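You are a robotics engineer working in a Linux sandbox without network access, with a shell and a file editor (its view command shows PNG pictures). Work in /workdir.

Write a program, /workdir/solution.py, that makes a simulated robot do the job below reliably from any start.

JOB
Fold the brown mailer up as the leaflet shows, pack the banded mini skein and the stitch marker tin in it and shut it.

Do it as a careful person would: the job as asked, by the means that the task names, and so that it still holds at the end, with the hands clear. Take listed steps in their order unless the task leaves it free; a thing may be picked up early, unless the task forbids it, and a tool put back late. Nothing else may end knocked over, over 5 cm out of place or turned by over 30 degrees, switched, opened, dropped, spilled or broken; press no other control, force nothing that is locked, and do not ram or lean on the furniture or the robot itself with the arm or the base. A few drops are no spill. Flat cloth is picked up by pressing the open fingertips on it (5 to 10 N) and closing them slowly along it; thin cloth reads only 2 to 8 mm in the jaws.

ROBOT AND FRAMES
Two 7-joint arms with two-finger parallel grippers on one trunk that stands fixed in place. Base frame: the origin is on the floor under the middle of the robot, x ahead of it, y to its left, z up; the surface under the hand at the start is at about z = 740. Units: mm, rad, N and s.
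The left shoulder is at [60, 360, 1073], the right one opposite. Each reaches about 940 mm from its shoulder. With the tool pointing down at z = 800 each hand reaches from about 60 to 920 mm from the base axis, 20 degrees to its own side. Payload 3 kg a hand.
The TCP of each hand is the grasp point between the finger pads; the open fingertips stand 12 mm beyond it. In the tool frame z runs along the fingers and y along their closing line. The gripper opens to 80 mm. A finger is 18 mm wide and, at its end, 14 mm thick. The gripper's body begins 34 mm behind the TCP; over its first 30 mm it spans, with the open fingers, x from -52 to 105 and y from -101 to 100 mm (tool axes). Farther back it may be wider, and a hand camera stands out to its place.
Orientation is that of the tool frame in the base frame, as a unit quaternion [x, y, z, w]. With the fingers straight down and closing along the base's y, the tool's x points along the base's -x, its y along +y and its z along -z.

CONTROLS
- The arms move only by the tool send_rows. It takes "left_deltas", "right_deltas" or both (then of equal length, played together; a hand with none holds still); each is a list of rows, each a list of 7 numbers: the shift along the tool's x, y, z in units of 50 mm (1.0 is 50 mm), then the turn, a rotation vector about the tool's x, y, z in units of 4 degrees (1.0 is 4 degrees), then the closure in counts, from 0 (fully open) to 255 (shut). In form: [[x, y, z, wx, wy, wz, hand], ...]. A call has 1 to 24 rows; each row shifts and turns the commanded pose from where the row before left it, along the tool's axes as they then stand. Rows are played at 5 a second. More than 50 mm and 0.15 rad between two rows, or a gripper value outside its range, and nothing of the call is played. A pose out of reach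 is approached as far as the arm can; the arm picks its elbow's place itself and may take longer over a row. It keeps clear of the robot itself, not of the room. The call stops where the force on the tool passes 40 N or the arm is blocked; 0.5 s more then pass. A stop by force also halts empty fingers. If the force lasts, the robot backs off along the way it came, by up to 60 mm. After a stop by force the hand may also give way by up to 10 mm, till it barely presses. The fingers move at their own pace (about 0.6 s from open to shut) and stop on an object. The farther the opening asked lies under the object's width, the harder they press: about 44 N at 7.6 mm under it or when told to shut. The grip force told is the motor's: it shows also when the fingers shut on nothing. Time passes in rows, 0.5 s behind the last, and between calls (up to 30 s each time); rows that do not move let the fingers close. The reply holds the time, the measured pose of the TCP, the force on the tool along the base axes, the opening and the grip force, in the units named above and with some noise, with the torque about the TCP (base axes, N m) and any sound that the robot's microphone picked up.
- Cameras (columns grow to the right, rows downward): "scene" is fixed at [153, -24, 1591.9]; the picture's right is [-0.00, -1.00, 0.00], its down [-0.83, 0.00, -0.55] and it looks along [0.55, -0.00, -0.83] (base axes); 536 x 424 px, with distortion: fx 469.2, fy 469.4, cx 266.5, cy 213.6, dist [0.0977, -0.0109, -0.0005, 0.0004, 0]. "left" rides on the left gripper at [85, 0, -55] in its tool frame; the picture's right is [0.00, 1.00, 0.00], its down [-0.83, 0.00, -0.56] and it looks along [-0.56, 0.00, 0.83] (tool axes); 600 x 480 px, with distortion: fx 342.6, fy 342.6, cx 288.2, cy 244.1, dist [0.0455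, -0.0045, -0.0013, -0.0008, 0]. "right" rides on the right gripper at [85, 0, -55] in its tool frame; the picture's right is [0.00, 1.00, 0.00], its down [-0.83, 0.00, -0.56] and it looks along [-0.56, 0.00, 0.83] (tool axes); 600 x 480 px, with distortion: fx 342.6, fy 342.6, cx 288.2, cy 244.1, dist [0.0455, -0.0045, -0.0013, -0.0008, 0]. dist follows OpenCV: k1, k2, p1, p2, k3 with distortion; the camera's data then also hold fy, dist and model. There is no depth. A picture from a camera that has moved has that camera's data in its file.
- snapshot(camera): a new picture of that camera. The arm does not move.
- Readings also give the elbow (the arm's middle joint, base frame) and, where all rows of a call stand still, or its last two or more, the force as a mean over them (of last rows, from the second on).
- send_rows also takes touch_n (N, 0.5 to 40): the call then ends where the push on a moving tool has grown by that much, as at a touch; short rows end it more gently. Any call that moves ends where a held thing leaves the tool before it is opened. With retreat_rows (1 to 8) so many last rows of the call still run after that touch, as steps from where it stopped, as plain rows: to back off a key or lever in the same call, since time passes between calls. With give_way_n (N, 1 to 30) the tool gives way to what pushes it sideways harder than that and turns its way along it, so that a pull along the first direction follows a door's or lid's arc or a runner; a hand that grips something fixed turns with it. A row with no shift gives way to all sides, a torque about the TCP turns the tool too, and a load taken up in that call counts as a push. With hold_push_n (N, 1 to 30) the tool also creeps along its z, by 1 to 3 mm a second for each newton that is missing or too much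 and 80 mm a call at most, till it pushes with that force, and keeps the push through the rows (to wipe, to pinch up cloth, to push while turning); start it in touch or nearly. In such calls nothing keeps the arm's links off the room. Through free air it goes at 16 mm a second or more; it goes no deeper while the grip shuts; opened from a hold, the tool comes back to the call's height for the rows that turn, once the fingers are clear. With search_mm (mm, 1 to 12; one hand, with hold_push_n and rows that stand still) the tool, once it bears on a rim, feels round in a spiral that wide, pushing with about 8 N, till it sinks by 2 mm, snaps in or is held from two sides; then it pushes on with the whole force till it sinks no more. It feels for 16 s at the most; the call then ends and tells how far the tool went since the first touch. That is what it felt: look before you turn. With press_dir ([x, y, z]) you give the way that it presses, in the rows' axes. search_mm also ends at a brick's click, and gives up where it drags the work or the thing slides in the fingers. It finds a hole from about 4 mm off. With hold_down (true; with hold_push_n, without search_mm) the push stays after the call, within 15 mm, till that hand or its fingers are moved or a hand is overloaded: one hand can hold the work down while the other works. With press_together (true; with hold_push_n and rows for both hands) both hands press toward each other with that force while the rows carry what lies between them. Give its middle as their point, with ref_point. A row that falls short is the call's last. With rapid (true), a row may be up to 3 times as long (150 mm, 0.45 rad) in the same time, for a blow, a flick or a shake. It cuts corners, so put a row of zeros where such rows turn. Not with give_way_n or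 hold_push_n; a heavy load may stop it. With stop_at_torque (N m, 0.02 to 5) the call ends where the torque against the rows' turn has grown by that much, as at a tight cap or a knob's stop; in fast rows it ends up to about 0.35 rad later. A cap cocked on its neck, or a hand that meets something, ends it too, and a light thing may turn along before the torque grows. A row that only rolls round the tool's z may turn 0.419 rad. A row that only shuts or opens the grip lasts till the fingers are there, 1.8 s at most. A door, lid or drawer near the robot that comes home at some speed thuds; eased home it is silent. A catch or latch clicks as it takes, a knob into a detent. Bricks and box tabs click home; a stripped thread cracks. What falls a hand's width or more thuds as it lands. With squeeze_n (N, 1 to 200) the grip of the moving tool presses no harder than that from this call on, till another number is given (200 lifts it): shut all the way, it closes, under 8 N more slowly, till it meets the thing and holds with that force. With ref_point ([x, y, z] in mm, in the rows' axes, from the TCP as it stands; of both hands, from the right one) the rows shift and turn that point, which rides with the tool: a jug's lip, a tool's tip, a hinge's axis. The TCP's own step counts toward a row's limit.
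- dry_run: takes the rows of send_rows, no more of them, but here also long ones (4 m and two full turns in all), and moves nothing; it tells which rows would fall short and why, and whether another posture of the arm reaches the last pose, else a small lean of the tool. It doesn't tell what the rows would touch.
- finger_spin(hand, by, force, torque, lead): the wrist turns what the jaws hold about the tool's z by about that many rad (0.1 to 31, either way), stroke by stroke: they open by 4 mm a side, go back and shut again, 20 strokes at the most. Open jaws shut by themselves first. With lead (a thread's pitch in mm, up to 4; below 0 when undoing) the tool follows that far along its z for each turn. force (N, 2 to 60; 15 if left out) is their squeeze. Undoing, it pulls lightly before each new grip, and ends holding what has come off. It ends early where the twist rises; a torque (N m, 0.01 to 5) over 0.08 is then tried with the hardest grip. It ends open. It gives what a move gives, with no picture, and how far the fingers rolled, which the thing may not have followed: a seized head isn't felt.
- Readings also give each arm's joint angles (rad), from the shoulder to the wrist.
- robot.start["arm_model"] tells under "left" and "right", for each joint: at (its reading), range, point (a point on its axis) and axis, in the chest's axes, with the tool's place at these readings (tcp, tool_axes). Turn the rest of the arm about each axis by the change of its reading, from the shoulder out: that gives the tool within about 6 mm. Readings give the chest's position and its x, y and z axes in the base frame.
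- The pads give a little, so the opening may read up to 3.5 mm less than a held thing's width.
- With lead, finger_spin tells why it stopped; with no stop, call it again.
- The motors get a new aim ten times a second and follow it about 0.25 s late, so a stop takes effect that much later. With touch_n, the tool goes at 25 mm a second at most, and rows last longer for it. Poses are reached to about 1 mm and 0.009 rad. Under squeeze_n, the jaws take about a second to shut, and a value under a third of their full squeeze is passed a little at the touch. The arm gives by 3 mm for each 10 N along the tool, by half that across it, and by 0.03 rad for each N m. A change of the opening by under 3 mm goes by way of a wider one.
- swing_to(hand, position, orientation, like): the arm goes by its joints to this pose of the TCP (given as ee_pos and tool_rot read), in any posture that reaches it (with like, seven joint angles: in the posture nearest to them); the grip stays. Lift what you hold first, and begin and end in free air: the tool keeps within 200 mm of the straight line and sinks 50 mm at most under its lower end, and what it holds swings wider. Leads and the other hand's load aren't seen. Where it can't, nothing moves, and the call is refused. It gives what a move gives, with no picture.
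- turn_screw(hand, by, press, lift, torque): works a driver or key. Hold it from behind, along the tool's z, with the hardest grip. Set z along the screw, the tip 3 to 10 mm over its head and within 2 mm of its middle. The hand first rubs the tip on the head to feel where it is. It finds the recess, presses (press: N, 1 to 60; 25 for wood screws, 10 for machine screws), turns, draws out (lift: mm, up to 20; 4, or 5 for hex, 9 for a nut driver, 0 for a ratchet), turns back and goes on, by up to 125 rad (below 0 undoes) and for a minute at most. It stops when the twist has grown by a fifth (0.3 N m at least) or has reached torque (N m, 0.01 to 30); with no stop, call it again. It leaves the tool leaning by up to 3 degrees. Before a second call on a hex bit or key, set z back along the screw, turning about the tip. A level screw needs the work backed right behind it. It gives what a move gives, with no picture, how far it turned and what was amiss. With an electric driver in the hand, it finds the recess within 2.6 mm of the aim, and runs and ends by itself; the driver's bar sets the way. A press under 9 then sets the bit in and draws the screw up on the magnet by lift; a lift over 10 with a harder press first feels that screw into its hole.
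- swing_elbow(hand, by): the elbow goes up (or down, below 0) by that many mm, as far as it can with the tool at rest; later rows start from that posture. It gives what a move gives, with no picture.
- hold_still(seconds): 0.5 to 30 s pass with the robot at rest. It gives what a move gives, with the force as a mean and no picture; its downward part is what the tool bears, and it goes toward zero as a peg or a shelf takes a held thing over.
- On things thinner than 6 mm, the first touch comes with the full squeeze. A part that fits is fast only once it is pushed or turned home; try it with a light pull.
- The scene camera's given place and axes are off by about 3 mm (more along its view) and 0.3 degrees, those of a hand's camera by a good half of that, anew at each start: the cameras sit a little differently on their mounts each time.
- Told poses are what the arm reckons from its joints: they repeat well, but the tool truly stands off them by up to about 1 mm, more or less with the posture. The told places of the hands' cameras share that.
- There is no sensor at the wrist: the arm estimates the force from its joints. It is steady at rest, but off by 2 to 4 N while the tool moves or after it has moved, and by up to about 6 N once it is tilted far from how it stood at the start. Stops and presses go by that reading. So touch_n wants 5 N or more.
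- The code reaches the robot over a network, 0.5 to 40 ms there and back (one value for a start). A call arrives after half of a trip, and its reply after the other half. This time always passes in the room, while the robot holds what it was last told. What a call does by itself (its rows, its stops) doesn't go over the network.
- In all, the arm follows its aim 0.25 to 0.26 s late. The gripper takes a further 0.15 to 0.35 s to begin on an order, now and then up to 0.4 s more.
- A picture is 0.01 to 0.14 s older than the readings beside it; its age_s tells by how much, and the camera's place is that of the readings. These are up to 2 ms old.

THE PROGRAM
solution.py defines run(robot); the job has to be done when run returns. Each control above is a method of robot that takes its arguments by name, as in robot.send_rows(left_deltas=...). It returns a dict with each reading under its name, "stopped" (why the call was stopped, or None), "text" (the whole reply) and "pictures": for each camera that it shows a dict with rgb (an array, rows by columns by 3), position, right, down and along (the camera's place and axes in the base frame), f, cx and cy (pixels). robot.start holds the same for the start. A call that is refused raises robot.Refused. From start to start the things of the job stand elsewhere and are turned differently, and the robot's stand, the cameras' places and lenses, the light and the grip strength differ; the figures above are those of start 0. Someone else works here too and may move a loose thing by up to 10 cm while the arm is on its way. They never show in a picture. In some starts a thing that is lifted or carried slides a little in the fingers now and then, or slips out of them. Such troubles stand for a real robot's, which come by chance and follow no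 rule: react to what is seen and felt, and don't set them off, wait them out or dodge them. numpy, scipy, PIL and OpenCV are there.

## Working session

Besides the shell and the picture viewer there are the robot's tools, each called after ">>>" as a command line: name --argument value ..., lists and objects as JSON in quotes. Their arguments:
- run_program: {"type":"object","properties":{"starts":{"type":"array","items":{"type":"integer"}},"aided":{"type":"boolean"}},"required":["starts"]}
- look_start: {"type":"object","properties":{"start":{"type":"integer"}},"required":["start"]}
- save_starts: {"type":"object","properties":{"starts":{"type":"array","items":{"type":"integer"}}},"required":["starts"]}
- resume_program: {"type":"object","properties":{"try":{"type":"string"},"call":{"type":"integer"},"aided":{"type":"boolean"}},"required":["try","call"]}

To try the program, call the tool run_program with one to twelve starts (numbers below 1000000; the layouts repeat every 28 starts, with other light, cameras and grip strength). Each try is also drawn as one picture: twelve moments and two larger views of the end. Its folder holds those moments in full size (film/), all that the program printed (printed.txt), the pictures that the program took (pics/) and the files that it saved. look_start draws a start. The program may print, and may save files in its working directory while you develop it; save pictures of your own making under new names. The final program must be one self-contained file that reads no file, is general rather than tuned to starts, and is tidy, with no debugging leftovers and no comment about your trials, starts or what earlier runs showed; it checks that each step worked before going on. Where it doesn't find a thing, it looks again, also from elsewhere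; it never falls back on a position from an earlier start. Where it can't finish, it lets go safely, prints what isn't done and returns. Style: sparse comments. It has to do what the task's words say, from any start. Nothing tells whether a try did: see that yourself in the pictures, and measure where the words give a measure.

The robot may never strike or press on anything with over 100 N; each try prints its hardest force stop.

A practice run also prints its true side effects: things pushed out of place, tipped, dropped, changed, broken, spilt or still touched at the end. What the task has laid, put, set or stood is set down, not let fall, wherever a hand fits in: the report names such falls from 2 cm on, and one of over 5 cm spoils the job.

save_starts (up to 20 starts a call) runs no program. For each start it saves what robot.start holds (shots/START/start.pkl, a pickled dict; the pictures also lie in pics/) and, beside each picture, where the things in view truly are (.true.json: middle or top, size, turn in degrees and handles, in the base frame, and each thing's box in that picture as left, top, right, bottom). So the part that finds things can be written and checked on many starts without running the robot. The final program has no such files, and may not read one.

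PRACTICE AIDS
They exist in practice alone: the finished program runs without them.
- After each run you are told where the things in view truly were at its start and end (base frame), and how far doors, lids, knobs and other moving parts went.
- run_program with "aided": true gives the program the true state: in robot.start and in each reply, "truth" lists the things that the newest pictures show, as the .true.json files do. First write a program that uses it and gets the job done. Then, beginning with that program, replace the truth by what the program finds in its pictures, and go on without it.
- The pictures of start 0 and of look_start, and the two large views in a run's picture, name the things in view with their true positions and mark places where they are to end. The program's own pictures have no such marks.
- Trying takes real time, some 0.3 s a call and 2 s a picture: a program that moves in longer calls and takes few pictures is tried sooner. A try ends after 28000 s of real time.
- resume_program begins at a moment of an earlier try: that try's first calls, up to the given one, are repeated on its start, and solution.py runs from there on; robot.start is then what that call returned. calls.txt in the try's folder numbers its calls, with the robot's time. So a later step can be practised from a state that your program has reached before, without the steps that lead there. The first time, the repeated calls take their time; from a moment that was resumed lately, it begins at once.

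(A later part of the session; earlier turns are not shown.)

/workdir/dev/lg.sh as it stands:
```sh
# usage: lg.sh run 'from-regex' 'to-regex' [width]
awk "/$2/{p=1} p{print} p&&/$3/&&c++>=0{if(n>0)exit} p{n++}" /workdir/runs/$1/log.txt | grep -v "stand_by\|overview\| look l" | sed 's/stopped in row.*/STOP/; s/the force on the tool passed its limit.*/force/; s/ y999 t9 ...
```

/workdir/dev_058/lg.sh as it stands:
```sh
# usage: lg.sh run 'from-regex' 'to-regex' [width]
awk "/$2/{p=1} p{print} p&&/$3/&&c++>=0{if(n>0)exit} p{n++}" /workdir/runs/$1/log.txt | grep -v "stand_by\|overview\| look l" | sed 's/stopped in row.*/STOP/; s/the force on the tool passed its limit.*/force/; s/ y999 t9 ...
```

View /tmp/m.png

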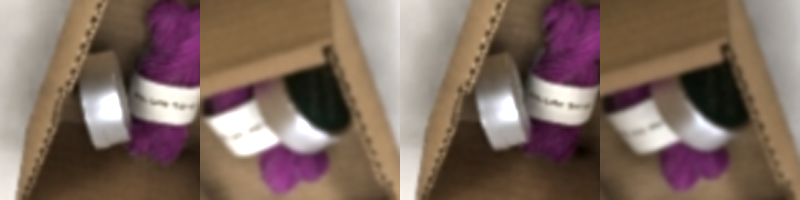

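>>> run_program --starts '[13,15,16,17,18,19,20,21]' --aided true

```text
start 13: the program ran to its end; ended at 794 s after 380 calls; force stops 0; side effects: none; picture: runs/062_start13/film.png
truly, at the start (base frame, mm): brown mailer middle [685.0, 53.0, 741.0], turned 100.0 degrees; banded mini skein middle [837.0, 222.0, 752.0], turned 70.0 degrees; brown mailer inside top [681.0, 52.0, 743.0], turned 100.0 degrees; stitch marker tin middle [406.0, -172.0, 749.0], turned 131.0 degrees; brown mailer left inner wall middle [721.0, -144.0, 741.0], turned to 0.0 degrees (shut 90.0, open 0.0); mailer leaflet middle [875.0, -252.0, 873.0], turned -137.0 degrees; brown mailer left wall top middle [714.0, -109.0, 741.0], turned to 0.0 degrees (shut 90.0, open 0.0); brown mailer left back ear middle [621.0, -75.0, 741.0], turned to 0.0 degrees (shut 90.0, open 0.0); brown mailer left lid wing middle [534.0, -84.0, 741.0], turned to 0.0 degrees (shut 90.0, open 0.0); brown mailer left outer wall middle [708.0, -72.0, 741.0], turned to -0.0 degrees (shut 90.0, open 0.0); brown mailer left front ear middle [790.0, -44.0, 741.0], turned to -0.0 degrees (shut 90.0, open 0.0); brown mailer back wall middle [599.0, 37.0, 741.0], turned to -0.0 degrees (shut 90.0, open 0.0); brown mailer lid middle [514.0, 21.0, 741.0], turned to -0.0 degrees (shut 90.0, open 0.0); brown mailer tuck flap middle [433.0, 7.0, 741.0], turned to -0.0 degrees (shut 90.0, open 0.0); brown mailer front wall middle [771.0, 68.0, 741.0], turned to 0.0 degrees (shut 90.0, open 0.0)
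truly, at the end (base frame, mm): brown mailer middle [490.0, -153.0, 741.0], turned -101.0 degrees; stitch marker tin middle [483.0, -108.0, 752.0], turned 59.0 degrees; brown mailer right wall top middle [473.0, -241.0, 809.0], turned to 89.0 degrees (shut 90.0, open 0.0); brown mailer left wall top middle [507.0, -64.0, 809.0], turned to 89.4 degrees (shut 90.0, open 0.0); brown mailer right lid wing middle [475.0, -234.0, 787.0], turned to 89.0 degrees (shut 90.0, open 0.0); brown mailer left lid wing middle [507.0, -73.0, 787.0], turned to 92.5 degrees (shut 90.0, open 0.0); brown mailer right outer wall middle [472.0, -244.0, 775.0], turned to 89.6 degrees (shut 90.0, open 0.0); brown mailer left outer wall middle [508.0, -61.0, 775.0], turned to 89.6 degrees (shut 90.0, open 0.0); brown mailer lid middle [492.0, -153.0, 812.0], turned to 87.5 degrees (shut 90.0, open 0.0); brown mailer tuck flap middle [441.0, -143.0, 784.0], turned to 91.8 degrees (shut 90.0, open 0.0); brown mailer front wall middle [437.0, -142.0, 775.0], turned to 89.8 degrees (shut 90.0, open 0.0); brown mailer back wall middle [543.0, -163.0, 775.0], turned to 89.2 degrees (shut 90.0, open 0.0)
truly, parts that move: brown mailer left inner wall turns from 90 (shut) to 0 (open) degrees: 0 at the start, 0 to 111 on the way, 90 at the end; brown mailer left wall top turns from 90 (shut) to 0 (open) degrees: 0 at the start, -4.3 to 95.4 on the way, 89.4 at the end; brown mailer left back ear turns from 90 (shut) to 0 (open) degrees: 0 at the start, 0 to 141.5 on the way, 89.5 at the end; brown mailer left lid wing turns from 90 (shut) to 0 (open) degrees: 0 at the start, 0 to 158 on the way, 92.5 at the end; brown mailer left outer wall turns from 90 (shut) to 0 (open) degrees: -0 at the start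, -0 to 90.6 on the way, 89.6 at the end; brown mailer left front ear turns from 90 (shut) to 0 (open) degrees: -0 at the start, -45.1 to 159.7 on the way, 89.5 at the end; brown mailer back wall turns from 90 (shut) to 0 (open) degrees: -0 at the start, -0.1 to 132.7 on the way, 89.2 at the end; brown mailer lid turns from 90 (shut) to 0 (open) degrees: -0 at the start, -13.4 to 91.6 on the way, 87.5 at the end
The mailer is folded, packed and shut.

start 15: the program ran to its end; ended at 742 s after 369 calls; force stops 1, the hardest at 40 N; side effects: banded mini skein was let fall 3 cm into its place; picture: runs/062_start15/film.png
truly, at the start (base frame, mm): brown mailer middle [569.0, -26.0, 741.0], turned -132.0 degrees; banded mini skein middle [824.0, 67.0, 752.0], turned -109.0 degrees; brown mailer inside top [572.0, -29.0, 743.0], turned -132.0 degrees; stitch marker tin middle [532.0, -251.0, 749.0], turned -83.0 degrees; brown mailer left front ear middle [582.0, 116.0, 741.0], turned to -0.0 degrees (shut 90.0, open 0.0); brown mailer front wall middle [505.0, 33.0, 741.0], turned to 0.0 degrees (shut 90.0, open 0.0); brown mailer right inner wall middle [434.0, -174.0, 741.0], turned to 0.0 degrees (shut 90.0, open 0.0); brown mailer right wall top middle [459.0, -147.0, 741.0], turned to 0.0 degrees (shut 90.0, open 0.0); brown mailer right back ear middle [556.0, -168.0, 741.0], turned to 0.0 degrees (shut 90.0, open 0.0); brown mailer right outer wall middle [484.0, -120.0, 741.0], turned to -0.0 degrees (shut 90.0, open 0.0); brown mailer right lid wing middle [625.0, -222.0, 741.0], turned to 0.0 degrees (shut 90.0, open 0.0); brown mailer left outer wall middle [655.0, 68.0, 741.0], turned to -0.0 degrees (shut 90.0, open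 0.0); brown mailer left wall top middle [679.0, 95.0, 741.0], turned to 0.0 degrees (shut 90.0, open 0.0); brown mailer left inner wall middle [704.0, 122.0, 741.0], turned to 0.0 degrees (shut 90.0, open 0.0); brown mailer right front ear middle [429.0, -52.0, 741.0], turned to -0.0 degrees (shut 90.0, open 0.0); brown mailer back wall middle [634.0, -85.0, 741.0], turned to -0.0 degrees (shut 90.0, open 0.0)
truly, at the end (base frame, mm): brown mailer middle [494.0, -152.0, 741.0], turned -101.0 degrees; brown mailer right wall top middle [477.0, -241.0, 809.0], turned to 88.3 degrees (shut 90.0, open 0.0); brown mailer left wall top middle [510.0, -63.0, 809.0], turned to 89.8 degrees (shut 90.0, open 0.0); brown mailer right lid wing middle [481.0, -232.0, 785.0], turned to 92.3 degrees (shut 90.0, open 0.0); brown mailer left lid wing middle [511.0, -71.0, 785.0], turned to 89.0 degrees (shut 90.0, open 0.0); brown mailer right outer wall middle [476.0, -244.0, 775.0], turned to 89.6 degrees (shut 90.0, open 0.0); brown mailer right inner wall middle [478.0, -237.0, 776.0], turned to 91.1 degrees (shut 90.0, open 0.0); brown mailer left outer wall middle [511.0, -60.0, 775.0], turned to 89.6 degrees (shut 90.0, open 0.0); brown mailer left inner wall middle [510.0, -67.0, 776.0], turned to 89.6 degrees (shut 90.0, open 0.0); brown mailer lid middle [496.0, -153.0, 810.0], turned to 89.7 degrees (shut 90.0, open 0.0); brown mailer tuck flap middle [444.0, -143.0, 781.0], turned to 89.8 degrees (shut 90.0, open 0.0); brown mailer front wall middle [441.0, -142.0, 775.0], turned to 89.9 degrees (shut 90.0, open 0.0); brown mailer back wall middle [547.0, -162.0, 775.0], turned to 89.1 degrees (shut 90.0, open 0.0)
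truly, parts that move: brown mailer left front ear turns from 90 (shut) to 0 (open) degrees: -0 at the start, -45.9 to 158 on the way, 89.5 at the end; brown mailer front wall turns from 90 (shut) to 0 (open) degrees: 0 at the start, -0.1 to 152.8 on the way, 89.9 at the end; brown mailer right inner wall turns from 90 (shut) to 0 (open) degrees: 0 at the start, 0 to 126.9 on the way, 91.1 at the end; brown mailer right wall top turns from 90 (shut) to 0 (open) degrees: 0 at the start, -4.1 to 89.9 on the way, 88.3 at the end; brown mailer right back ear turns from 90 (shut) to 0 (open) degrees: 0 at the start, 0 to 141.2 on the way, 89.5 at the end; brown mailer right outer wall turns from 90 (shut) to 0 (open) degrees: -0 at the start, -0 to 90.5 on the way, 89.6 at the end; brown mailer right lid wing turns from 90 (shut) to 0 (open) degrees: 0 at the start, -1.3 to 159.7 on the way, 92.3 at the end; brown mailer left outer wall turns from 90 (shut) to 0 (open) degrees: -0 at the start, -0 to 90.6 on the way, 89.6 at the end
The mailer is folded, packed and shut.

start 16: the program ran to its end; ended at 801 s after 406 calls; force stops 0; side effects: banded mini skein was let fall 3 cm into its place; picture: runs/062_start16/film.png
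truly, at the start (base frame, mm): brown mailer middle [601.0, -8.0, 741.0], turned -145.0 degrees; banded mini skein middle [797.0, 259.0, 752.0], turned 124.0 degrees; brown mailer inside top [603.0, -11.0, 743.0], turned -145.0 degrees; stitch marker tin middle [421.0, -228.0, 749.0], turned -130.0 degrees; brown mailer right lid wing middle [611.0, -211.0, 741.0], turned to 0.0 degrees (shut 90.0, open 0.0); brown mailer right back ear middle [556.0, -143.0, 741.0], turned to 0.0 degrees (shut 90.0, open 0.0); brown mailer tuck flap middle [746.0, -218.0, 741.0], turned to -0.0 degrees (shut 90.0, open 0.0); brown mailer lid middle [699.0, -151.0, 741.0], turned to -0.0 degrees (shut 90.0, open 0.0); brown mailer back wall middle [650.0, -80.0, 741.0], turned to -0.0 degrees (shut 90.0, open 0.0); brown mailer left front ear middle [645.0, 128.0, 741.0], turned to -0.0 degrees (shut 90.0, open 0.0); brown mailer right outer wall middle [496.0, -80.0, 741.0], turned to -0.0 degrees (shut 90.0, open 0.0); brown mailer right wall top middle [466.0, -101.0, 741.0], turned to 0.0 degrees (shut 90.0, open 0.0); brown mailer right inner wall middle [436.0, -121.0, 741.0], turned to 0.0 degrees (shut 90.0, open 0.0); mailer leaflet middle [938.0, -260.0, 873.0], turned -134.0 degrees; brown mailer left lid wing middle [787.0, -90.0, 741.0], turned to 0.0 degrees (shut 90.0, open 0.0); brown mailer front wall middle [551.0, 64.0, 741.0], turned to 0.0 degrees (shut 90.0, open 0.0)
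truly, at the end (base frame, mm): brown mailer right wall top middle [482.0, -243.0, 809.0], turned to 89.1 degrees (shut 90.0, open 0.0); brown mailer left wall top middle [518.0, -67.0, 809.0], turned to 87.8 degrees (shut 90.0, open 0.0); brown mailer right lid wing middle [487.0, -235.0, 782.0], turned to 92.0 degrees (shut 90.0, open 0.0); brown mailer right outer wall middle [481.0, -247.0, 775.0], turned to 89.6 degrees (shut 90.0, open 0.0); brown mailer right inner wall middle [483.0, -240.0, 776.0], turned to 90.3 degrees (shut 90.0, open 0.0); brown mailer left lid wing middle [520.0, -76.0, 782.0], turned to 91.5 degrees (shut 90.0, open 0.0); brown mailer left outer wall middle [519.0, -63.0, 775.0], turned to 89.6 degrees (shut 90.0, open 0.0); brown mailer left inner wall middle [518.0, -70.0, 776.0], turned to 91.6 degrees (shut 90.0, open 0.0); brown mailer lid middle [502.0, -155.0, 807.0], turned to 92.1 degrees (shut 90.0, open 0.0); brown mailer tuck flap middle [451.0, -145.0, 776.0], turned to 87.4 degrees (shut 90.0, open 0.0); brown mailer front wall middle [447.0, -144.0, 775.0], turned to 90.1 degrees (shut 90.0, open 0.0); brown mailer back wall middle [553.0, -166.0, 775.0], turned to 89.5 degrees (shut 90.0, open 0.0)
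truly, parts that move: brown mailer right lid wing turns from 90 (shut) to 0 (open) degrees: 0 at the start, -1 to 157.8 on the way, 92 at the end; brown mailer right back ear turns from 90 (shut) to 0 (open) degrees: 0 at the start, 0 to 141.8 on the way, 89.5 at the end; brown mailer tuck flap turns from 90 (shut) to 0 (open) degrees: -0 at the start, -9.4 to 108.8 on the way, 87.4 at the end; brown mailer lid turns from 90 (shut) to 0 (open) degrees: -0 at the start, -14.2 to 92.1 on the way, 92.1 at the end; brown mailer back wall turns from 90 (shut) to 0 (open) degrees: -0 at the start, -0 to 132.7 on the way, 89.5 at the end; brown mailer left front ear turns from 90 (shut) to 0 (open) degrees: -0 at the start, -36.2 to 160.2 on the way, 89.5 at the end; brown mailer right outer wall turns from 90 (shut) to 0 (open) degrees: -0 at the start, -0 to 90.5 on the way, 89.6 at the end; brown mailer right wall top turns from 90 (shut) to 0 (open) degrees: 0 at the start, -4 to 90.7 on the way, 89.1 at the end
Hitch: the card is not between the fingers
Hitch: the skein is not in the fingers
The mailer is folded, packed and shut.

start 17: the program ran to its end; ended at 736 s after 360 calls; force stops 1, the hardest at 40 N; side effects: banded mini skein was let fall 3 cm into its place; picture: runs/062_start17/film.png
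truly, at the start (base frame, mm): brown mailer middle [562.0, -142.0, 741.0], turned -156.0 degrees; banded mini skein middle [847.0, 32.0, 752.0], turned -63.0 degrees; brown mailer inside top [564.0, -146.0, 743.0], turned -156.0 degrees; stitch marker tin middle [314.0, -255.0, 749.0], turned 8.0 degrees; brown mailer right lid wing middle [536.0, -344.0, 741.0], turned to 0.0 degrees (shut 90.0, open 0.0); brown mailer right back ear middle [494.0, -267.0, 741.0], turned to 0.0 degrees (shut 90.0, open 0.0); brown mailer lid middle [633.0, -300.0, 741.0], turned to -0.0 degrees (shut 90.0, open 0.0); brown mailer tuck flap middle [667.0, -375.0, 741.0], turned to -0.0 degrees (shut 90.0, open 0.0); brown mailer right inner wall middle [380.0, -225.0, 741.0], turned to 0.0 degrees (shut 90.0, open 0.0); brown mailer right wall top middle [413.0, -210.0, 741.0], turned to 0.0 degrees (shut 90.0, open 0.0); brown mailer left front ear middle [630.0, -17.0, 741.0], turned to -0.0 degrees (shut 90.0, open 0.0); brown mailer right outer wall middle [446.0, -194.0, 741.0], turned to -0.0 degrees (shut 90.0, open 0.0); brown mailer back wall middle [598.0, -222.0, 741.0], turned to -0.0 degrees (shut 90.0, open 0.0); brown mailer front wall middle [526.0, -63.0, 741.0], turned to 0.0 degrees (shut 90.0, open 0.0); brown mailer left outer wall middle [678.0, -90.0, 741.0], turned to -0.0 degrees (shut 90.0, open 0.0); brown mailer left wall top middle [711.0, -75.0, 741.0], turned to 0.0 degrees (shut 90.0, open 0.0)
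truly, at the end (base frame, mm): brown mailer right wall top middle [483.0, -247.0, 809.0], turned to 90.0 degrees (shut 90.0, open 0.0); brown mailer left wall top middle [514.0, -69.0, 809.0], turned to 88.5 degrees (shut 90.0, open 0.0); brown mailer right lid wing middle [488.0, -239.0, 782.0], turned to 90.3 degrees (shut 90.0, open 0.0); brown mailer right outer wall middle [483.0, -250.0, 775.0], turned to 89.6 degrees (shut 90.0, open 0.0); brown mailer right inner wall middle [484.0, -243.0, 776.0], turned to 89.4 degrees (shut 90.0, open 0.0); brown mailer left lid wing middle [516.0, -78.0, 782.0], turned to 89.1 degrees (shut 90.0, open 0.0); brown mailer left outer wall middle [515.0, -66.0, 775.0], turned to 89.6 degrees (shut 90.0, open 0.0); brown mailer left inner wall middle [513.0, -73.0, 776.0], turned to 90.9 degrees (shut 90.0, open 0.0); brown mailer lid middle [501.0, -158.0, 807.0], turned to 92.3 degrees (shut 90.0, open 0.0); brown mailer front wall middle [445.0, -149.0, 775.0], turned to 89.9 degrees (shut 90.0, open 0.0); brown mailer tuck flap middle [449.0, -149.0, 775.0], turned to 87.2 degrees (shut 90.0, open 0.0); brown mailer back wall middle [552.0, -167.0, 775.0], turned to 89.7 degrees (shut 90.0, open 0.0)
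truly, parts that move: brown mailer right lid wing turns from 90 (shut) to 0 (open) degrees: 0 at the start, -1.4 to 161.5 on the way, 90.3 at the end; brown mailer right back ear turns from 90 (shut) to 0 (open) degrees: 0 at the start, -0.6 to 142.6 on the way, 89.5 at the end; brown mailer lid turns from 90 (shut) to 0 (open) degrees: -0 at the start, -16.6 to 92.3 on the way, 92.3 at the end; brown mailer tuck flap turns from 90 (shut) to 0 (open) degrees: -0 at the start, -9.9 to 109.6 on the way, 87.2 at the end; brown mailer right inner wall turns from 90 (shut) to 0 (open) degrees: 0 at the start, 0 to 127.6 on the way, 89.4 at the end; brown mailer right wall top turns from 90 (shut) to 0 (open) degrees: 0 at the start, -4 to 91.5 on the way, 90 at the end; brown mailer left front ear turns from 90 (shut) to 0 (open) degrees: -0 at the start, -37.4 to 156.6 on the way, 89.5 at the end; brown mailer right outer wall turns from 90 (shut) to 0 (open) degrees: -0 at the start, -0 to 90.5 on the way, 89.6 at the end
The mailer is folded, packed and shut.

start 18: the program ran to its end; ended at 614 s after 320 calls; force stops 3, the hardest at 50 N; side effects: none; picture: runs/062_start18/film.png
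truly, at the start (base frame, mm): brown mailer middle [407.0, -76.0, 741.0], turned -114.0 degrees; banded mini skein middle [643.0, 253.0, 752.0], turned -144.0 degrees; brown mailer inside top [411.0, -77.0, 743.0], turned -114.0 degrees; stitch marker tin middle [433.0, -323.0, 749.0], turned -76.0 degrees; brown mailer right lid wing middle [521.0, -244.0, 741.0], turned to 0.0 degrees (shut 90.0, open 0.0); brown mailer right back ear middle [439.0, -215.0, 741.0], turned to 0.0 degrees (shut 90.0, open 0.0); brown mailer right wall top middle [340.0, -225.0, 741.0], turned to 0.0 degrees (shut 90.0, open 0.0); brown mailer right inner wall middle [325.0, -258.0, 741.0], turned to 0.0 degrees (shut 90.0, open 0.0); brown mailer right outer wall middle [355.0, -192.0, 741.0], turned to -0.0 degrees (shut 90.0, open 0.0); brown mailer lid middle [565.0, -147.0, 741.0], turned to -0.0 degrees (shut 90.0, open 0.0); brown mailer left inner wall middle [489.0, 107.0, 741.0], turned to 0.0 degrees (shut 90.0, open 0.0); brown mailer back wall middle [487.0, -112.0, 741.0], turned to -0.0 degrees (shut 90.0, open 0.0); brown mailer left wall top middle [474.0, 74.0, 741.0], turned to 0.0 degrees (shut 90.0, open 0.0); brown mailer tuck flap middle [640.0, -181.0, 741.0], turned to -0.0 degrees (shut 90.0, open 0.0); brown mailer left outer wall middle [459.0, 40.0, 741.0], turned to -0.0 degrees (shut 90.0, open 0.0); brown mailer left back ear middle [532.0, -7.0, 741.0], turned to 0.0 degrees (shut 90.0, open 0.0)
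truly, at the end (base frame, mm): brown mailer middle [497.0, -190.0, 741.0], turned -98.0 degrees; banded mini skein middle [643.0, 253.0, 752.0], turned -144.0 degrees; brown mailer inside top [501.0, -190.0, 743.0], turned -98.0 degrees; stitch marker tin middle [710.0, -335.0, 749.0], turned -75.0 degrees; brown mailer tuck flap middle [539.0, -196.0, 942.0], turned to 16.1 degrees (shut 90.0, open 0.0); brown mailer right lid wing middle [533.0, -303.0, 861.0], turned to 0.0 degrees (shut 90.0, open 0.0); brown mailer right wall top middle [484.0, -279.0, 809.0], turned to 88.4 degrees (shut 90.0, open 0.0); brown mailer left lid wing middle [563.0, -91.0, 861.0], turned to 1.3 degrees (shut 90.0, open 0.0); brown mailer left inner wall middle [513.0, -79.0, 819.0], turned to 78.6 degrees (shut 90.0, open 0.0); brown mailer lid middle [548.0, -197.0, 861.0], turned to 0.1 degrees (shut 90.0, open 0.0); brown mailer left wall top middle [516.0, -54.0, 797.0], turned to 14.3 degrees (shut 90.0, open 0.0); brown mailer right outer wall middle [483.0, -282.0, 775.0], turned to 89.6 degrees (shut 90.0, open 0.0); brown mailer right inner wall middle [484.0, -275.0, 776.0], turned to 91.0 degrees (shut 90.0, open 0.0); brown mailer left outer wall middle [513.0, -76.0, 768.0], turned to 51.0 degrees (shut 90.0, open 0.0); brown mailer left front ear middle [480.0, -97.0, 773.0], turned to 92.5 degrees (shut 90.0, open 0.0); brown mailer front wall middle [444.0, -182.0, 775.0], turned to 90.4 degrees (shut 90.0, open 0.0)
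truly, parts that move: brown mailer right lid wing turns from 90 (shut) to 0 (open) degrees: 0 at the start, 0 to 0 on the way, 0 at the end; brown mailer right back ear turns from 90 (shut) to 0 (open) degrees: 0 at the start, 0 to 141.1 on the way, 89.5 at the end; brown mailer right wall top turns from 90 (shut) to 0 (open) degrees: 0 at the start, -4 to 90.6 on the way, 88.4 at the end; brown mailer right inner wall turns from 90 (shut) to 0 (open) degrees: 0 at the start, 0 to 124.9 on the way, 91 at the end; brown mailer right outer wall turns from 90 (shut) to 0 (open) degrees: -0 at the start, -0 to 90.5 on the way, 89.6 at the end; brown mailer lid turns from 90 (shut) to 0 (open) degrees: -0 at the start, -13.2 to 11.2 on the way, 0.1 at the end; brown mailer left inner wall turns from 90 (shut) to 0 (open) degrees: 0 at the start, 0 to 134.4 on the way, 78.6 at the end; brown mailer back wall turns from 90 (shut) to 0 (open) degrees: -0 at the start, -0.1 to 132.3 on the way, 90.8 at the end
Hitch: the tabs did not click
Hitch: stopped in row 5 (left hand): the force on the tool passed its limit at 44 N (the readings are from after the stop); the commanded pose is now
Hitch: stopped in row 5 (left hand): the force on the tool passed its limit at 50 N (the readings are from after the stop); the commanded pose is now
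Hitch: stopped in row 5 (left hand): the force on the tool passed its limit at 50 N (the readings are from after the stop); the commanded pose is now
Not done: locking the sides and all that follows it (it failed four times).

start 19: the program ran to its end; ended at 744 s after 370 calls; force stops 0; side effects: none; picture: runs/062_start19/film.png
truly, at the start (base frame, mm): brown mailer middle [560.0, -138.0, 741.0], turned -46.0 degrees; banded mini skein middle [636.0, 141.0, 752.0], turned -55.0 degrees; brown mailer inside top [563.0, -135.0, 743.0], turned -46.0 degrees; stitch marker tin middle [349.0, -221.0, 749.0], turned 142.0 degrees; brown mailer left inner wall middle [421.0, 6.0, 741.0], turned to -0.0 degrees (shut 90.0, open 0.0); brown mailer left back ear middle [542.0, 4.0, 741.0], turned to 0.0 degrees (shut 90.0, open 0.0); brown mailer left wall top middle [446.0, -20.0, 741.0], turned to -0.0 degrees (shut 90.0, open 0.0); brown mailer left outer wall middle [472.0, -47.0, 741.0], turned to -0.0 degrees (shut 90.0, open 0.0); brown mailer left lid wing middle [610.0, 60.0, 741.0], turned to 0.0 degrees (shut 90.0, open 0.0); brown mailer left front ear middle [419.0, -116.0, 741.0], turned to -0.0 degrees (shut 90.0, open 0.0); brown mailer back wall middle [623.0, -77.0, 741.0], turned to -0.0 degrees (shut 90.0, open 0.0); brown mailer lid middle [684.0, -17.0, 741.0], turned to -0.0 degrees (shut 90.0, open 0.0); brown mailer right front ear middle [578.0, -279.0, 741.0], turned to -0.0 degrees (shut 90.0, open 0.0); brown mailer right wall top middle [674.0, -255.0, 741.0], turned to 0.0 degrees (shut 90.0, open 0.0); brown mailer right outer wall middle [649.0, -229.0, 741.0], turned to -0.0 degrees (shut 90.0, open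 0.0); brown mailer right inner wall middle [700.0, -281.0, 741.0], turned to 0.0 degrees (shut 90.0, open 0.0)
truly, at the end (base frame, mm): brown mailer right wall top middle [475.0, -245.0, 809.0], turned to 88.7 degrees (shut 90.0, open 0.0); brown mailer left wall top middle [507.0, -67.0, 809.0], turned to 88.7 degrees (shut 90.0, open 0.0); brown mailer right lid wing middle [481.0, -236.0, 782.0], turned to 92.4 degrees (shut 90.0, open 0.0); brown mailer right outer wall middle [474.0, -248.0, 775.0], turned to 89.6 degrees (shut 90.0, open 0.0); brown mailer right inner wall middle [476.0, -241.0, 776.0], turned to 90.7 degrees (shut 90.0, open 0.0); brown mailer left lid wing middle [509.0, -77.0, 782.0], turned to 93.3 degrees (shut 90.0, open 0.0); brown mailer left outer wall middle [507.0, -64.0, 775.0], turned to 89.6 degrees (shut 90.0, open 0.0); brown mailer left inner wall middle [506.0, -71.0, 776.0], turned to 90.7 degrees (shut 90.0, open 0.0); brown mailer lid middle [494.0, -156.0, 807.0], turned to 93.2 degrees (shut 90.0, open 0.0); brown mailer tuck flap middle [442.0, -147.0, 775.0], turned to 86.2 degrees (shut 90.0, open 0.0); brown mailer front wall middle [438.0, -146.0, 775.0], turned to 89.8 degrees (shut 90.0, open 0.0); brown mailer back wall middle [545.0, -166.0, 775.0], turned to 88.8 degrees (shut 90.0, open 0.0)
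truly, parts that move: brown mailer left inner wall turns from 90 (shut) to 0 (open) degrees: -0 at the start, -0 to 125.2 on the way, 90.7 at the end; brown mailer left back ear turns from 90 (shut) to 0 (open) degrees: 0 at the start, -7 to 143.7 on the way, 89.5 at the end; brown mailer left wall top turns from 90 (shut) to 0 (open) degrees: -0 at the start, -4.1 to 90 on the way, 88.7 at the end; brown mailer left outer wall turns from 90 (shut) to 0 (open) degrees: -0 at the start, -0 to 90.5 on the way, 89.6 at the end; brown mailer left lid wing turns from 90 (shut) to 0 (open) degrees: 0 at the start, 0 to 159.2 on the way, 93.3 at the end; brown mailer left front ear turns from 90 (shut) to 0 (open) degrees: -0 at the start, -36.8 to 157.7 on the way, 89.5 at the end; brown mailer back wall turns from 90 (shut) to 0 (open) degrees: -0 at the start, -0 to 135.8 on the way, 88.8 at the end; brown mailer lid turns from 90 (shut) to 0 (open) degrees: -0 at the start, -18.4 to 93.2 on the way, 93.2 at the end
Hitch: the skein is no longer there
The mailer is folded, packed and shut.

start 20: the program ran to its end; ended at 770 s after 377 calls; force stops 1, the hardest at 40 N; side effects: none; picture: runs/062_start20/film.png
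truly, at the start (base frame, mm): brown mailer middle [605.0, 14.0, 741.0], turned -133.0 degrees; banded mini skein middle [871.0, 212.0, 752.0], turned -46.0 degrees; brown mailer inside top [608.0, 11.0, 743.0], turned -133.0 degrees; stitch marker tin middle [367.0, -235.0, 749.0], turned 20.0 degrees; brown mailer right lid wing middle [659.0, -183.0, 741.0], turned to 0.0 degrees (shut 90.0, open 0.0); brown mailer right back ear middle [590.0, -128.0, 741.0], turned to 0.0 degrees (shut 90.0, open 0.0); brown mailer lid middle [732.0, -105.0, 741.0], turned to -0.0 degrees (shut 90.0, open 0.0); brown mailer tuck flap middle [792.0, -161.0, 741.0], turned to -0.0 degrees (shut 90.0, open 0.0); brown mailer back wall middle [669.0, -46.0, 741.0], turned to -0.0 degrees (shut 90.0, open 0.0); brown mailer left front ear middle [620.0, 156.0, 741.0], turned to -0.0 degrees (shut 90.0, open 0.0); brown mailer right outer wall middle [518.0, -79.0, 741.0], turned to -0.0 degrees (shut 90.0, open 0.0); brown mailer right wall top middle [493.0, -106.0, 741.0], turned to 0.0 degrees (shut 90.0, open 0.0); brown mailer left inner wall middle [741.0, 160.0, 741.0], turned to 0.0 degrees (shut 90.0, open 0.0); brown mailer right inner wall middle [468.0, -133.0, 741.0], turned to 0.0 degrees (shut 90.0, open 0.0); brown mailer left wall top middle [717.0, 133.0, 741.0], turned to 0.0 degrees (shut 90.0, open 0.0); mailer leaflet middle [944.0, -252.0, 873.0], turned -138.0 degrees
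truly, at the end (base frame, mm): brown mailer right wall top middle [479.0, -243.0, 809.0], turned to 89.3 degrees (shut 90.0, open 0.0); brown mailer left wall top middle [511.0, -66.0, 809.0], turned to 88.6 degrees (shut 90.0, open 0.0); brown mailer right lid wing middle [483.0, -235.0, 783.0], turned to 92.7 degrees (shut 90.0, open 0.0); brown mailer right outer wall middle [479.0, -247.0, 775.0], turned to 89.6 degrees (shut 90.0, open 0.0); brown mailer left lid wing middle [512.0, -74.0, 783.0], turned to 89.1 degrees (shut 90.0, open 0.0); brown mailer right inner wall middle [480.0, -240.0, 776.0], turned to 90.1 degrees (shut 90.0, open 0.0); brown mailer left outer wall middle [511.0, -63.0, 775.0], turned to 89.6 degrees (shut 90.0, open 0.0); brown mailer left inner wall middle [510.0, -70.0, 776.0], turned to 90.8 degrees (shut 90.0, open 0.0); brown mailer lid middle [497.0, -155.0, 808.0], turned to 91.4 degrees (shut 90.0, open 0.0); brown mailer tuck flap middle [445.0, -146.0, 776.0], turned to 88.2 degrees (shut 90.0, open 0.0); brown mailer front wall middle [442.0, -145.0, 775.0], turned to 89.9 degrees (shut 90.0, open 0.0); brown mailer back wall middle [548.0, -164.0, 775.0], turned to 89.7 degrees (shut 90.0, open 0.0)
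truly, parts that move: brown mailer right lid wing turns from 90 (shut) to 0 (open) degrees: 0 at the start, -0.9 to 157.9 on the way, 92.7 at the end; brown mailer right back ear turns from 90 (shut) to 0 (open) degrees: 0 at the start, -1.9 to 141.9 on the way, 89.5 at the end; brown mailer lid turns from 90 (shut) to 0 (open) degrees: -0 at the start, -17.8 to 91.5 on the way, 91.4 at the end; brown mailer tuck flap turns from 90 (shut) to 0 (open) degrees: -0 at the start, -10.2 to 109.9 on the way, 88.2 at the end; brown mailer back wall turns from 90 (shut) to 0 (open) degrees: -0 at the start, -0 to 135.9 on the way, 89.7 at the end; brown mailer left front ear turns from 90 (shut) to 0 (open) degrees: -0 at the start, -41.4 to 159.1 on the way, 89.5 at the end; brown mailer right outer wall turns from 90 (shut) to 0 (open) degrees: -0 at the start, -0 to 90.5 on the way, 89.6 at the end; brown mailer right wall top turns from 90 (shut) to 0 (open) degrees: 0 at the start, -3.9 to 90.8 on the way, 89.3 at the end
Hitch: stopped in row 6 (left hand): the force on the tool passed its limit at 40 N (the readings are from after the stop); the commanded pose is now
The mailer is folded, packed and shut.

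start 21: the program ran to its end; ended at 791 s after 418 calls; force stops 1, the hardest at 58 N; side effects: mini skein on the floor; picture: runs/062_start21/film.png
truly, at the start (base frame, mm): brown mailer middle [448.0, 319.0, 741.0], turned -60.0 degrees; banded mini skein middle [392.0, 658.0, 752.0], turned 38.0 degrees; brown mailer inside top [452.0, 321.0, 743.0], turned -60.0 degrees; stitch marker tin middle [613.0, 5.0, 749.0], turned 104.0 degrees; brown mailer left inner wall middle [348.0, 492.0, 741.0], turned to 0.0 degrees (shut 90.0, open 0.0); brown mailer left wall top middle [366.0, 461.0, 741.0], turned to 0.0 degrees (shut 90.0, open 0.0); brown mailer left outer wall middle [384.0, 429.0, 741.0], turned to -0.0 degrees (shut 90.0, open 0.0); brown mailer left back ear middle [465.0, 461.0, 741.0], turned to 0.0 degrees (shut 90.0, open 0.0); brown mailer right inner wall middle [549.0, 146.0, 741.0], turned to 0.0 degrees (shut 90.0, open 0.0); brown mailer left lid wing middle [544.0, 499.0, 741.0], turned to 0.0 degrees (shut 90.0, open 0.0); brown mailer left front ear middle [317.0, 374.0, 741.0], turned to -0.0 degrees (shut 90.0, open 0.0); brown mailer right wall top middle [531.0, 178.0, 741.0], turned to 0.0 degrees (shut 90.0, open 0.0); brown mailer back wall middle [524.0, 363.0, 741.0], turned to -0.0 degrees (shut 90.0, open 0.0); brown mailer right outer wall middle [512.0, 209.0, 741.0], turned to -0.0 degrees (shut 90.0, open 0.0); brown mailer right front ear middle [431.0, 177.0, 741.0], turned to -0.0 degrees (shut 90.0, open 0.0); brown mailer lid middle [598.0, 406.0, 741.0], turned to -0.0 degrees (shut 90.0, open 0.0)
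truly, at the end (base frame, mm): banded mini skein middle [379.0, 359.0, 12.0]; stitch marker tin middle [709.0, 19.0, 749.0], turned 99.0 degrees
truly, parts that move: brown mailer left inner wall turns from 90 (shut) to 0 (open) degrees: 0 at the start, 0 to 126.5 on the way, 90.5 at the end; brown mailer left wall top turns from 90 (shut) to 0 (open) degrees: 0 at the start, -4.2 to 90.2 on the way, 88.8 at the end; brown mailer left outer wall turns from 90 (shut) to 0 (open) degrees: -0 at the start, -0 to 90.5 on the way, 89.6 at the end; brown mailer left back ear turns from 90 (shut) to 0 (open) degrees: 0 at the start, 0 to 141.2 on the way, 89.4 at the end; brown mailer right inner wall turns from 90 (shut) to 0 (open) degrees: 0 at the start, 0 to 124.4 on the way, 90.4 at the end; brown mailer left lid wing turns from 90 (shut) to 0 (open) degrees: 0 at the start, 0 to 0 on the way, 0 at the end; brown mailer left front ear turns from 90 (shut) to 0 (open) degrees: -0 at the start, -40.5 to 158.5 on the way, 89.5 at the end; brown mailer right wall top turns from 90 (shut) to 0 (open) degrees: 0 at the start, -4.2 to 90.2 on the way, 89 at the end
  return _methods._mean(a, axis=axis, dtype=dtype,
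  ret = ret.dtype.type(ret / rcount)
Hitch: out of reach: row 7 (row 7: joint 1, 7 at its end (1 is at the shoulder); short by 10.0 mm and 0.0 rad)
Hitch: out of reach: row 3 (row 3: joint 5, 6 at its end (1 is at the shoulder); short by 10.0 mm and 0.052 rad)
Hitch: stopped in row 17 (left hand): the force on the tool passed its limit at 58 N (the readings are from after the stop); the commanded pose is now
Hitch: out of reach: row 1 (row 1: the arm would meet the robot's body; short by 3.0 mm and 0.0 rad)
Hitch: out of reach: row 3 (row 3: joint 4 at its end (1 is at the shoulder); short by 17.0 mm and 0.052 rad)
Not done: packing the tin and all that follows it (the mailer cannot be made out in the pictures).
```

```bash
cd /workdir/dev; sh lg.sh 062_start21 'STEP 7 ' 'NONE' 125 | head -48
```

```text
STEP 7 packing the skein after call 247
250 take l(-478 -65 121.3)w79.6 
252 take l(-482 -58 35.8)w48.5 
253 take l(-482 -57 6.2)w48.5 
254 take l(-482 -57 6.3)w16.2 |S 391 658 752 
255 take l(-482 -58 21.3)w16.2 |S 390 658 766 
256 pack l(-252 -38 163.6)w16.2 |S 422 392 888 
257 pack l(-252 -39 161.4)w16.2 
258 look r(188 -68 269.4)w79.8 |S 422 393 886 
LOOK [(0, 99), (-80, 99), (-119, 99)] 1.5 -0.1 0.8 
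263 pack l(-47 14 94.7)w16.2 |S 506 198 820 
264 set_down l(-47 14 94.9)w16.2 
265 set_down l(-46 15 70.8)w16.2 |S 507 197 796 
266 set_down l(-46 15 70.7)w22.6 
267 set_down l(-46 15 70.7)w41.6 |S 522 203 755 
268 set_down l(-46 15 95.0)w41.6 
269 pack l(-147 -93 245.3)w41.6 left hand out of reach, approached as far as the arm can: row 7 (row 7: joint 1, 7 at its end
Hitch: out of reach: row 7 (row 7: joint 1, 7 at its end (1 is at the shoulder); short by 10.0 mm and 0.0 rad)
270 let_go r(585 -165 290.1)w79.8 
271 let_go l(-147 -93 245.3)w65.7 
272 let_go l(-146 -94 246.4)w65.7 left hand out of reach, approached as far as the arm can: row 1 (row 1: joint 1, 7 at its e
273 let_go l(-145 -96 247.6)w65.7 left hand out of reach, approached as far as the arm can: row 1 (row 1: joint 1, 7 at its e
LOOK [(0, 96), (-80, 96), (-139, 96)] 2.0 0.3 0.3 
STEP 8 packing the tin after call 278
281 take l(-110 -63 270.8)w79.6 left hand out of reach, approached as far as the arm can: row 3 (row 3: joint 5, 6 at its end
Hitch: out of reach: row 3 (row 3: joint 5, 6 at its end (1 is at the shoulder); short by 10.0 mm and 0.052 rad)
282 let_go r(585 -165 290.1)w79.8 
283 let_go l(-110 -63 270.8)w79.6 
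LOOK [(0, 97), (-80, 97), (-110, 97)] 1.8 0.0 0.4 tuck 11(16)
LOOK [(0, 99), (-80, 99), (-78, 99)] 1.4 0.3 0.5 
302 take l(196 183 64.5)w79.6 
304 take l(192 180 39.4)w61.6 
305 take l(192 180 9.2)w61.6 
306 take l(192 180 9.3)w46.4 
307 take l(191 180 24.4)w46.4 |T 709 13 764 y104 t0 
308 pack l(-64 145 160.9)w46.4 |M 394 184 741 y-60 t0|S 403 220 755|T 487 312 901 y-115 t9 
309 pack l(-185 133 159.5)w46.4 |T 416 410 899 y-67 t12 
310 look r(213 -44 269.3)w79.8 
313 look r(255 32 293.9)w79.8 
LOOK [(0, 31), (-80, 31), (740, 97)] 1.2 0.2 0.4 
318 pack l(-59 90 105.2)w46.4 |M 356 41 741 y-59 t0|S 368 79 755|T 402 138 845 y-45 t13 STOP
Hitch: STOP
319 set_down l(56 283 151.1)w46.3 tuck=15 |M 365 63 741 y-84 t0|S 392 92 755|T 652 37 890 y140 t6 
320 set_down l(86 338 36.3)w46.3 |T 709 13 775 y101 t3 
321 set_down l(86 338 11.8)w46.3 |T 709 13 750 y101 t3 
322 set_down l(86 338 11.5)w46.9 
323 set_down l(85 338 10.4)w67.9 |T 709 12 749 y100 t0 
324 set_down l(85 338 35.4)w67.9 
```

```bash
cd /workdir; ls; ls dev; wc -l dev/*.py; cat dev/mk.sh; cat dev/lg.sh; cat dev/ed.py
```

```text
__pycache__
dev
dev_058
pics
runs
shots
solution.py
start0
t0.py
t1.py
base.py
dbg.py
e1.py
e2.py
e3.py
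e4.py
e5.py
e_side.py
ed.py
env.py
feas.pkl
feasA.pkl
feasB.pkl
fold.py
geo.py
job.py
joints.py
k1.py
k2.py
k3.py
k4.py
k5.py
kin.py
lay.py
lg.sh
lid.py
lidlog.sh
log.sh
logs.sh
maps.py
mk.sh
model.py
mont.py
pack.py
pk.py
pk2.py
pk3.py
plan.py
scene.py
sk.py
sk2.py
t_plan.py
t_rec.py
t_tab.py
tab.py
view.py
vis0.py
   246 dev/base.py
    63 dev/dbg.py
    17 dev/e1.py
    12 dev/e2.py
    11 dev/e3.py
    41 dev/e4.py
    60 dev/e5.py
    13 dev/e_side.py
     6 dev/ed.py
    47 dev/env.py
   210 dev/fold.py
    11 dev/geo.py
   324 dev/job.py
     8 dev/joints.py
    23 dev/k1.py
    38 dev/k2.py
    18 dev/k3.py
    18 dev/k4.py
     9 dev/k5.py
    98 dev/kin.py
     6 dev/lay.py
   102 dev/lid.py
    17 dev/maps.py
   168 dev/model.py
    10 dev/mont.py
    69 dev/pack.py
    39 dev/pk.py
    40 dev/pk2.py
    42 dev/pk3.py
   102 dev/plan.py
   100 dev/scene.py
    12 dev/sk.py
    13 dev/sk2.py
    20 dev/t_plan.py
     5 dev/t_rec.py
    13 dev/t_tab.py
    14 dev/tab.py
    98 dev/view.py
    10 dev/vis0.py
  2153 total
cd /workdir/dev; cat base.py dbg.py view.py model.py fold.py lid.py scene.py plan.py pack.py job.py e5.py > ../solution.py
python3 - "$@" <<'P' >> ../solution.py
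import sys,zlib,base64
a=sys.argv[1:]+['']*3
print('STATE = %r'%(base64.b64encode(zlib.compress(open('/workdir/runs/%s/state%s.pkl'%(a[0],a[1]),'rb').read())) if a[0] else None))
print('LAST =',a[2] or 99)
P
python3 -m py_compile ../solution.py; python3 -m pyflakes ../solution.py 2>/dev/null | grep -v redefinition
# usage: lg.sh run 'from-regex' 'to-regex' [width]
awk "/$2/{p=1} p{print} p&&/$3/&&c++>=0{if(n>0)exit} p{n++}" /workdir/runs/$1/log.txt | grep -v "stand_by\|overview\| look l" | sed 's/stopped in row.*/STOP/; s/the force on the tool passed its limit.*/force/; s/ y999 t99//g; s/ [0-9]*s / /; s/  */ /g' | cut -c1-${4:-150}
def ed(f,*pairs):
    f='/workdir/dev/'+f; s=open(f).read()
    for a,b in zip(pairs[::2],pairs[1::2]):
        if s.count(a)!=1: print('!! %d matches in %s: %s'%(s.count(a),f,a[:70]))
        s=s.replace(a,b)
    open(f,'w').write(s)
```

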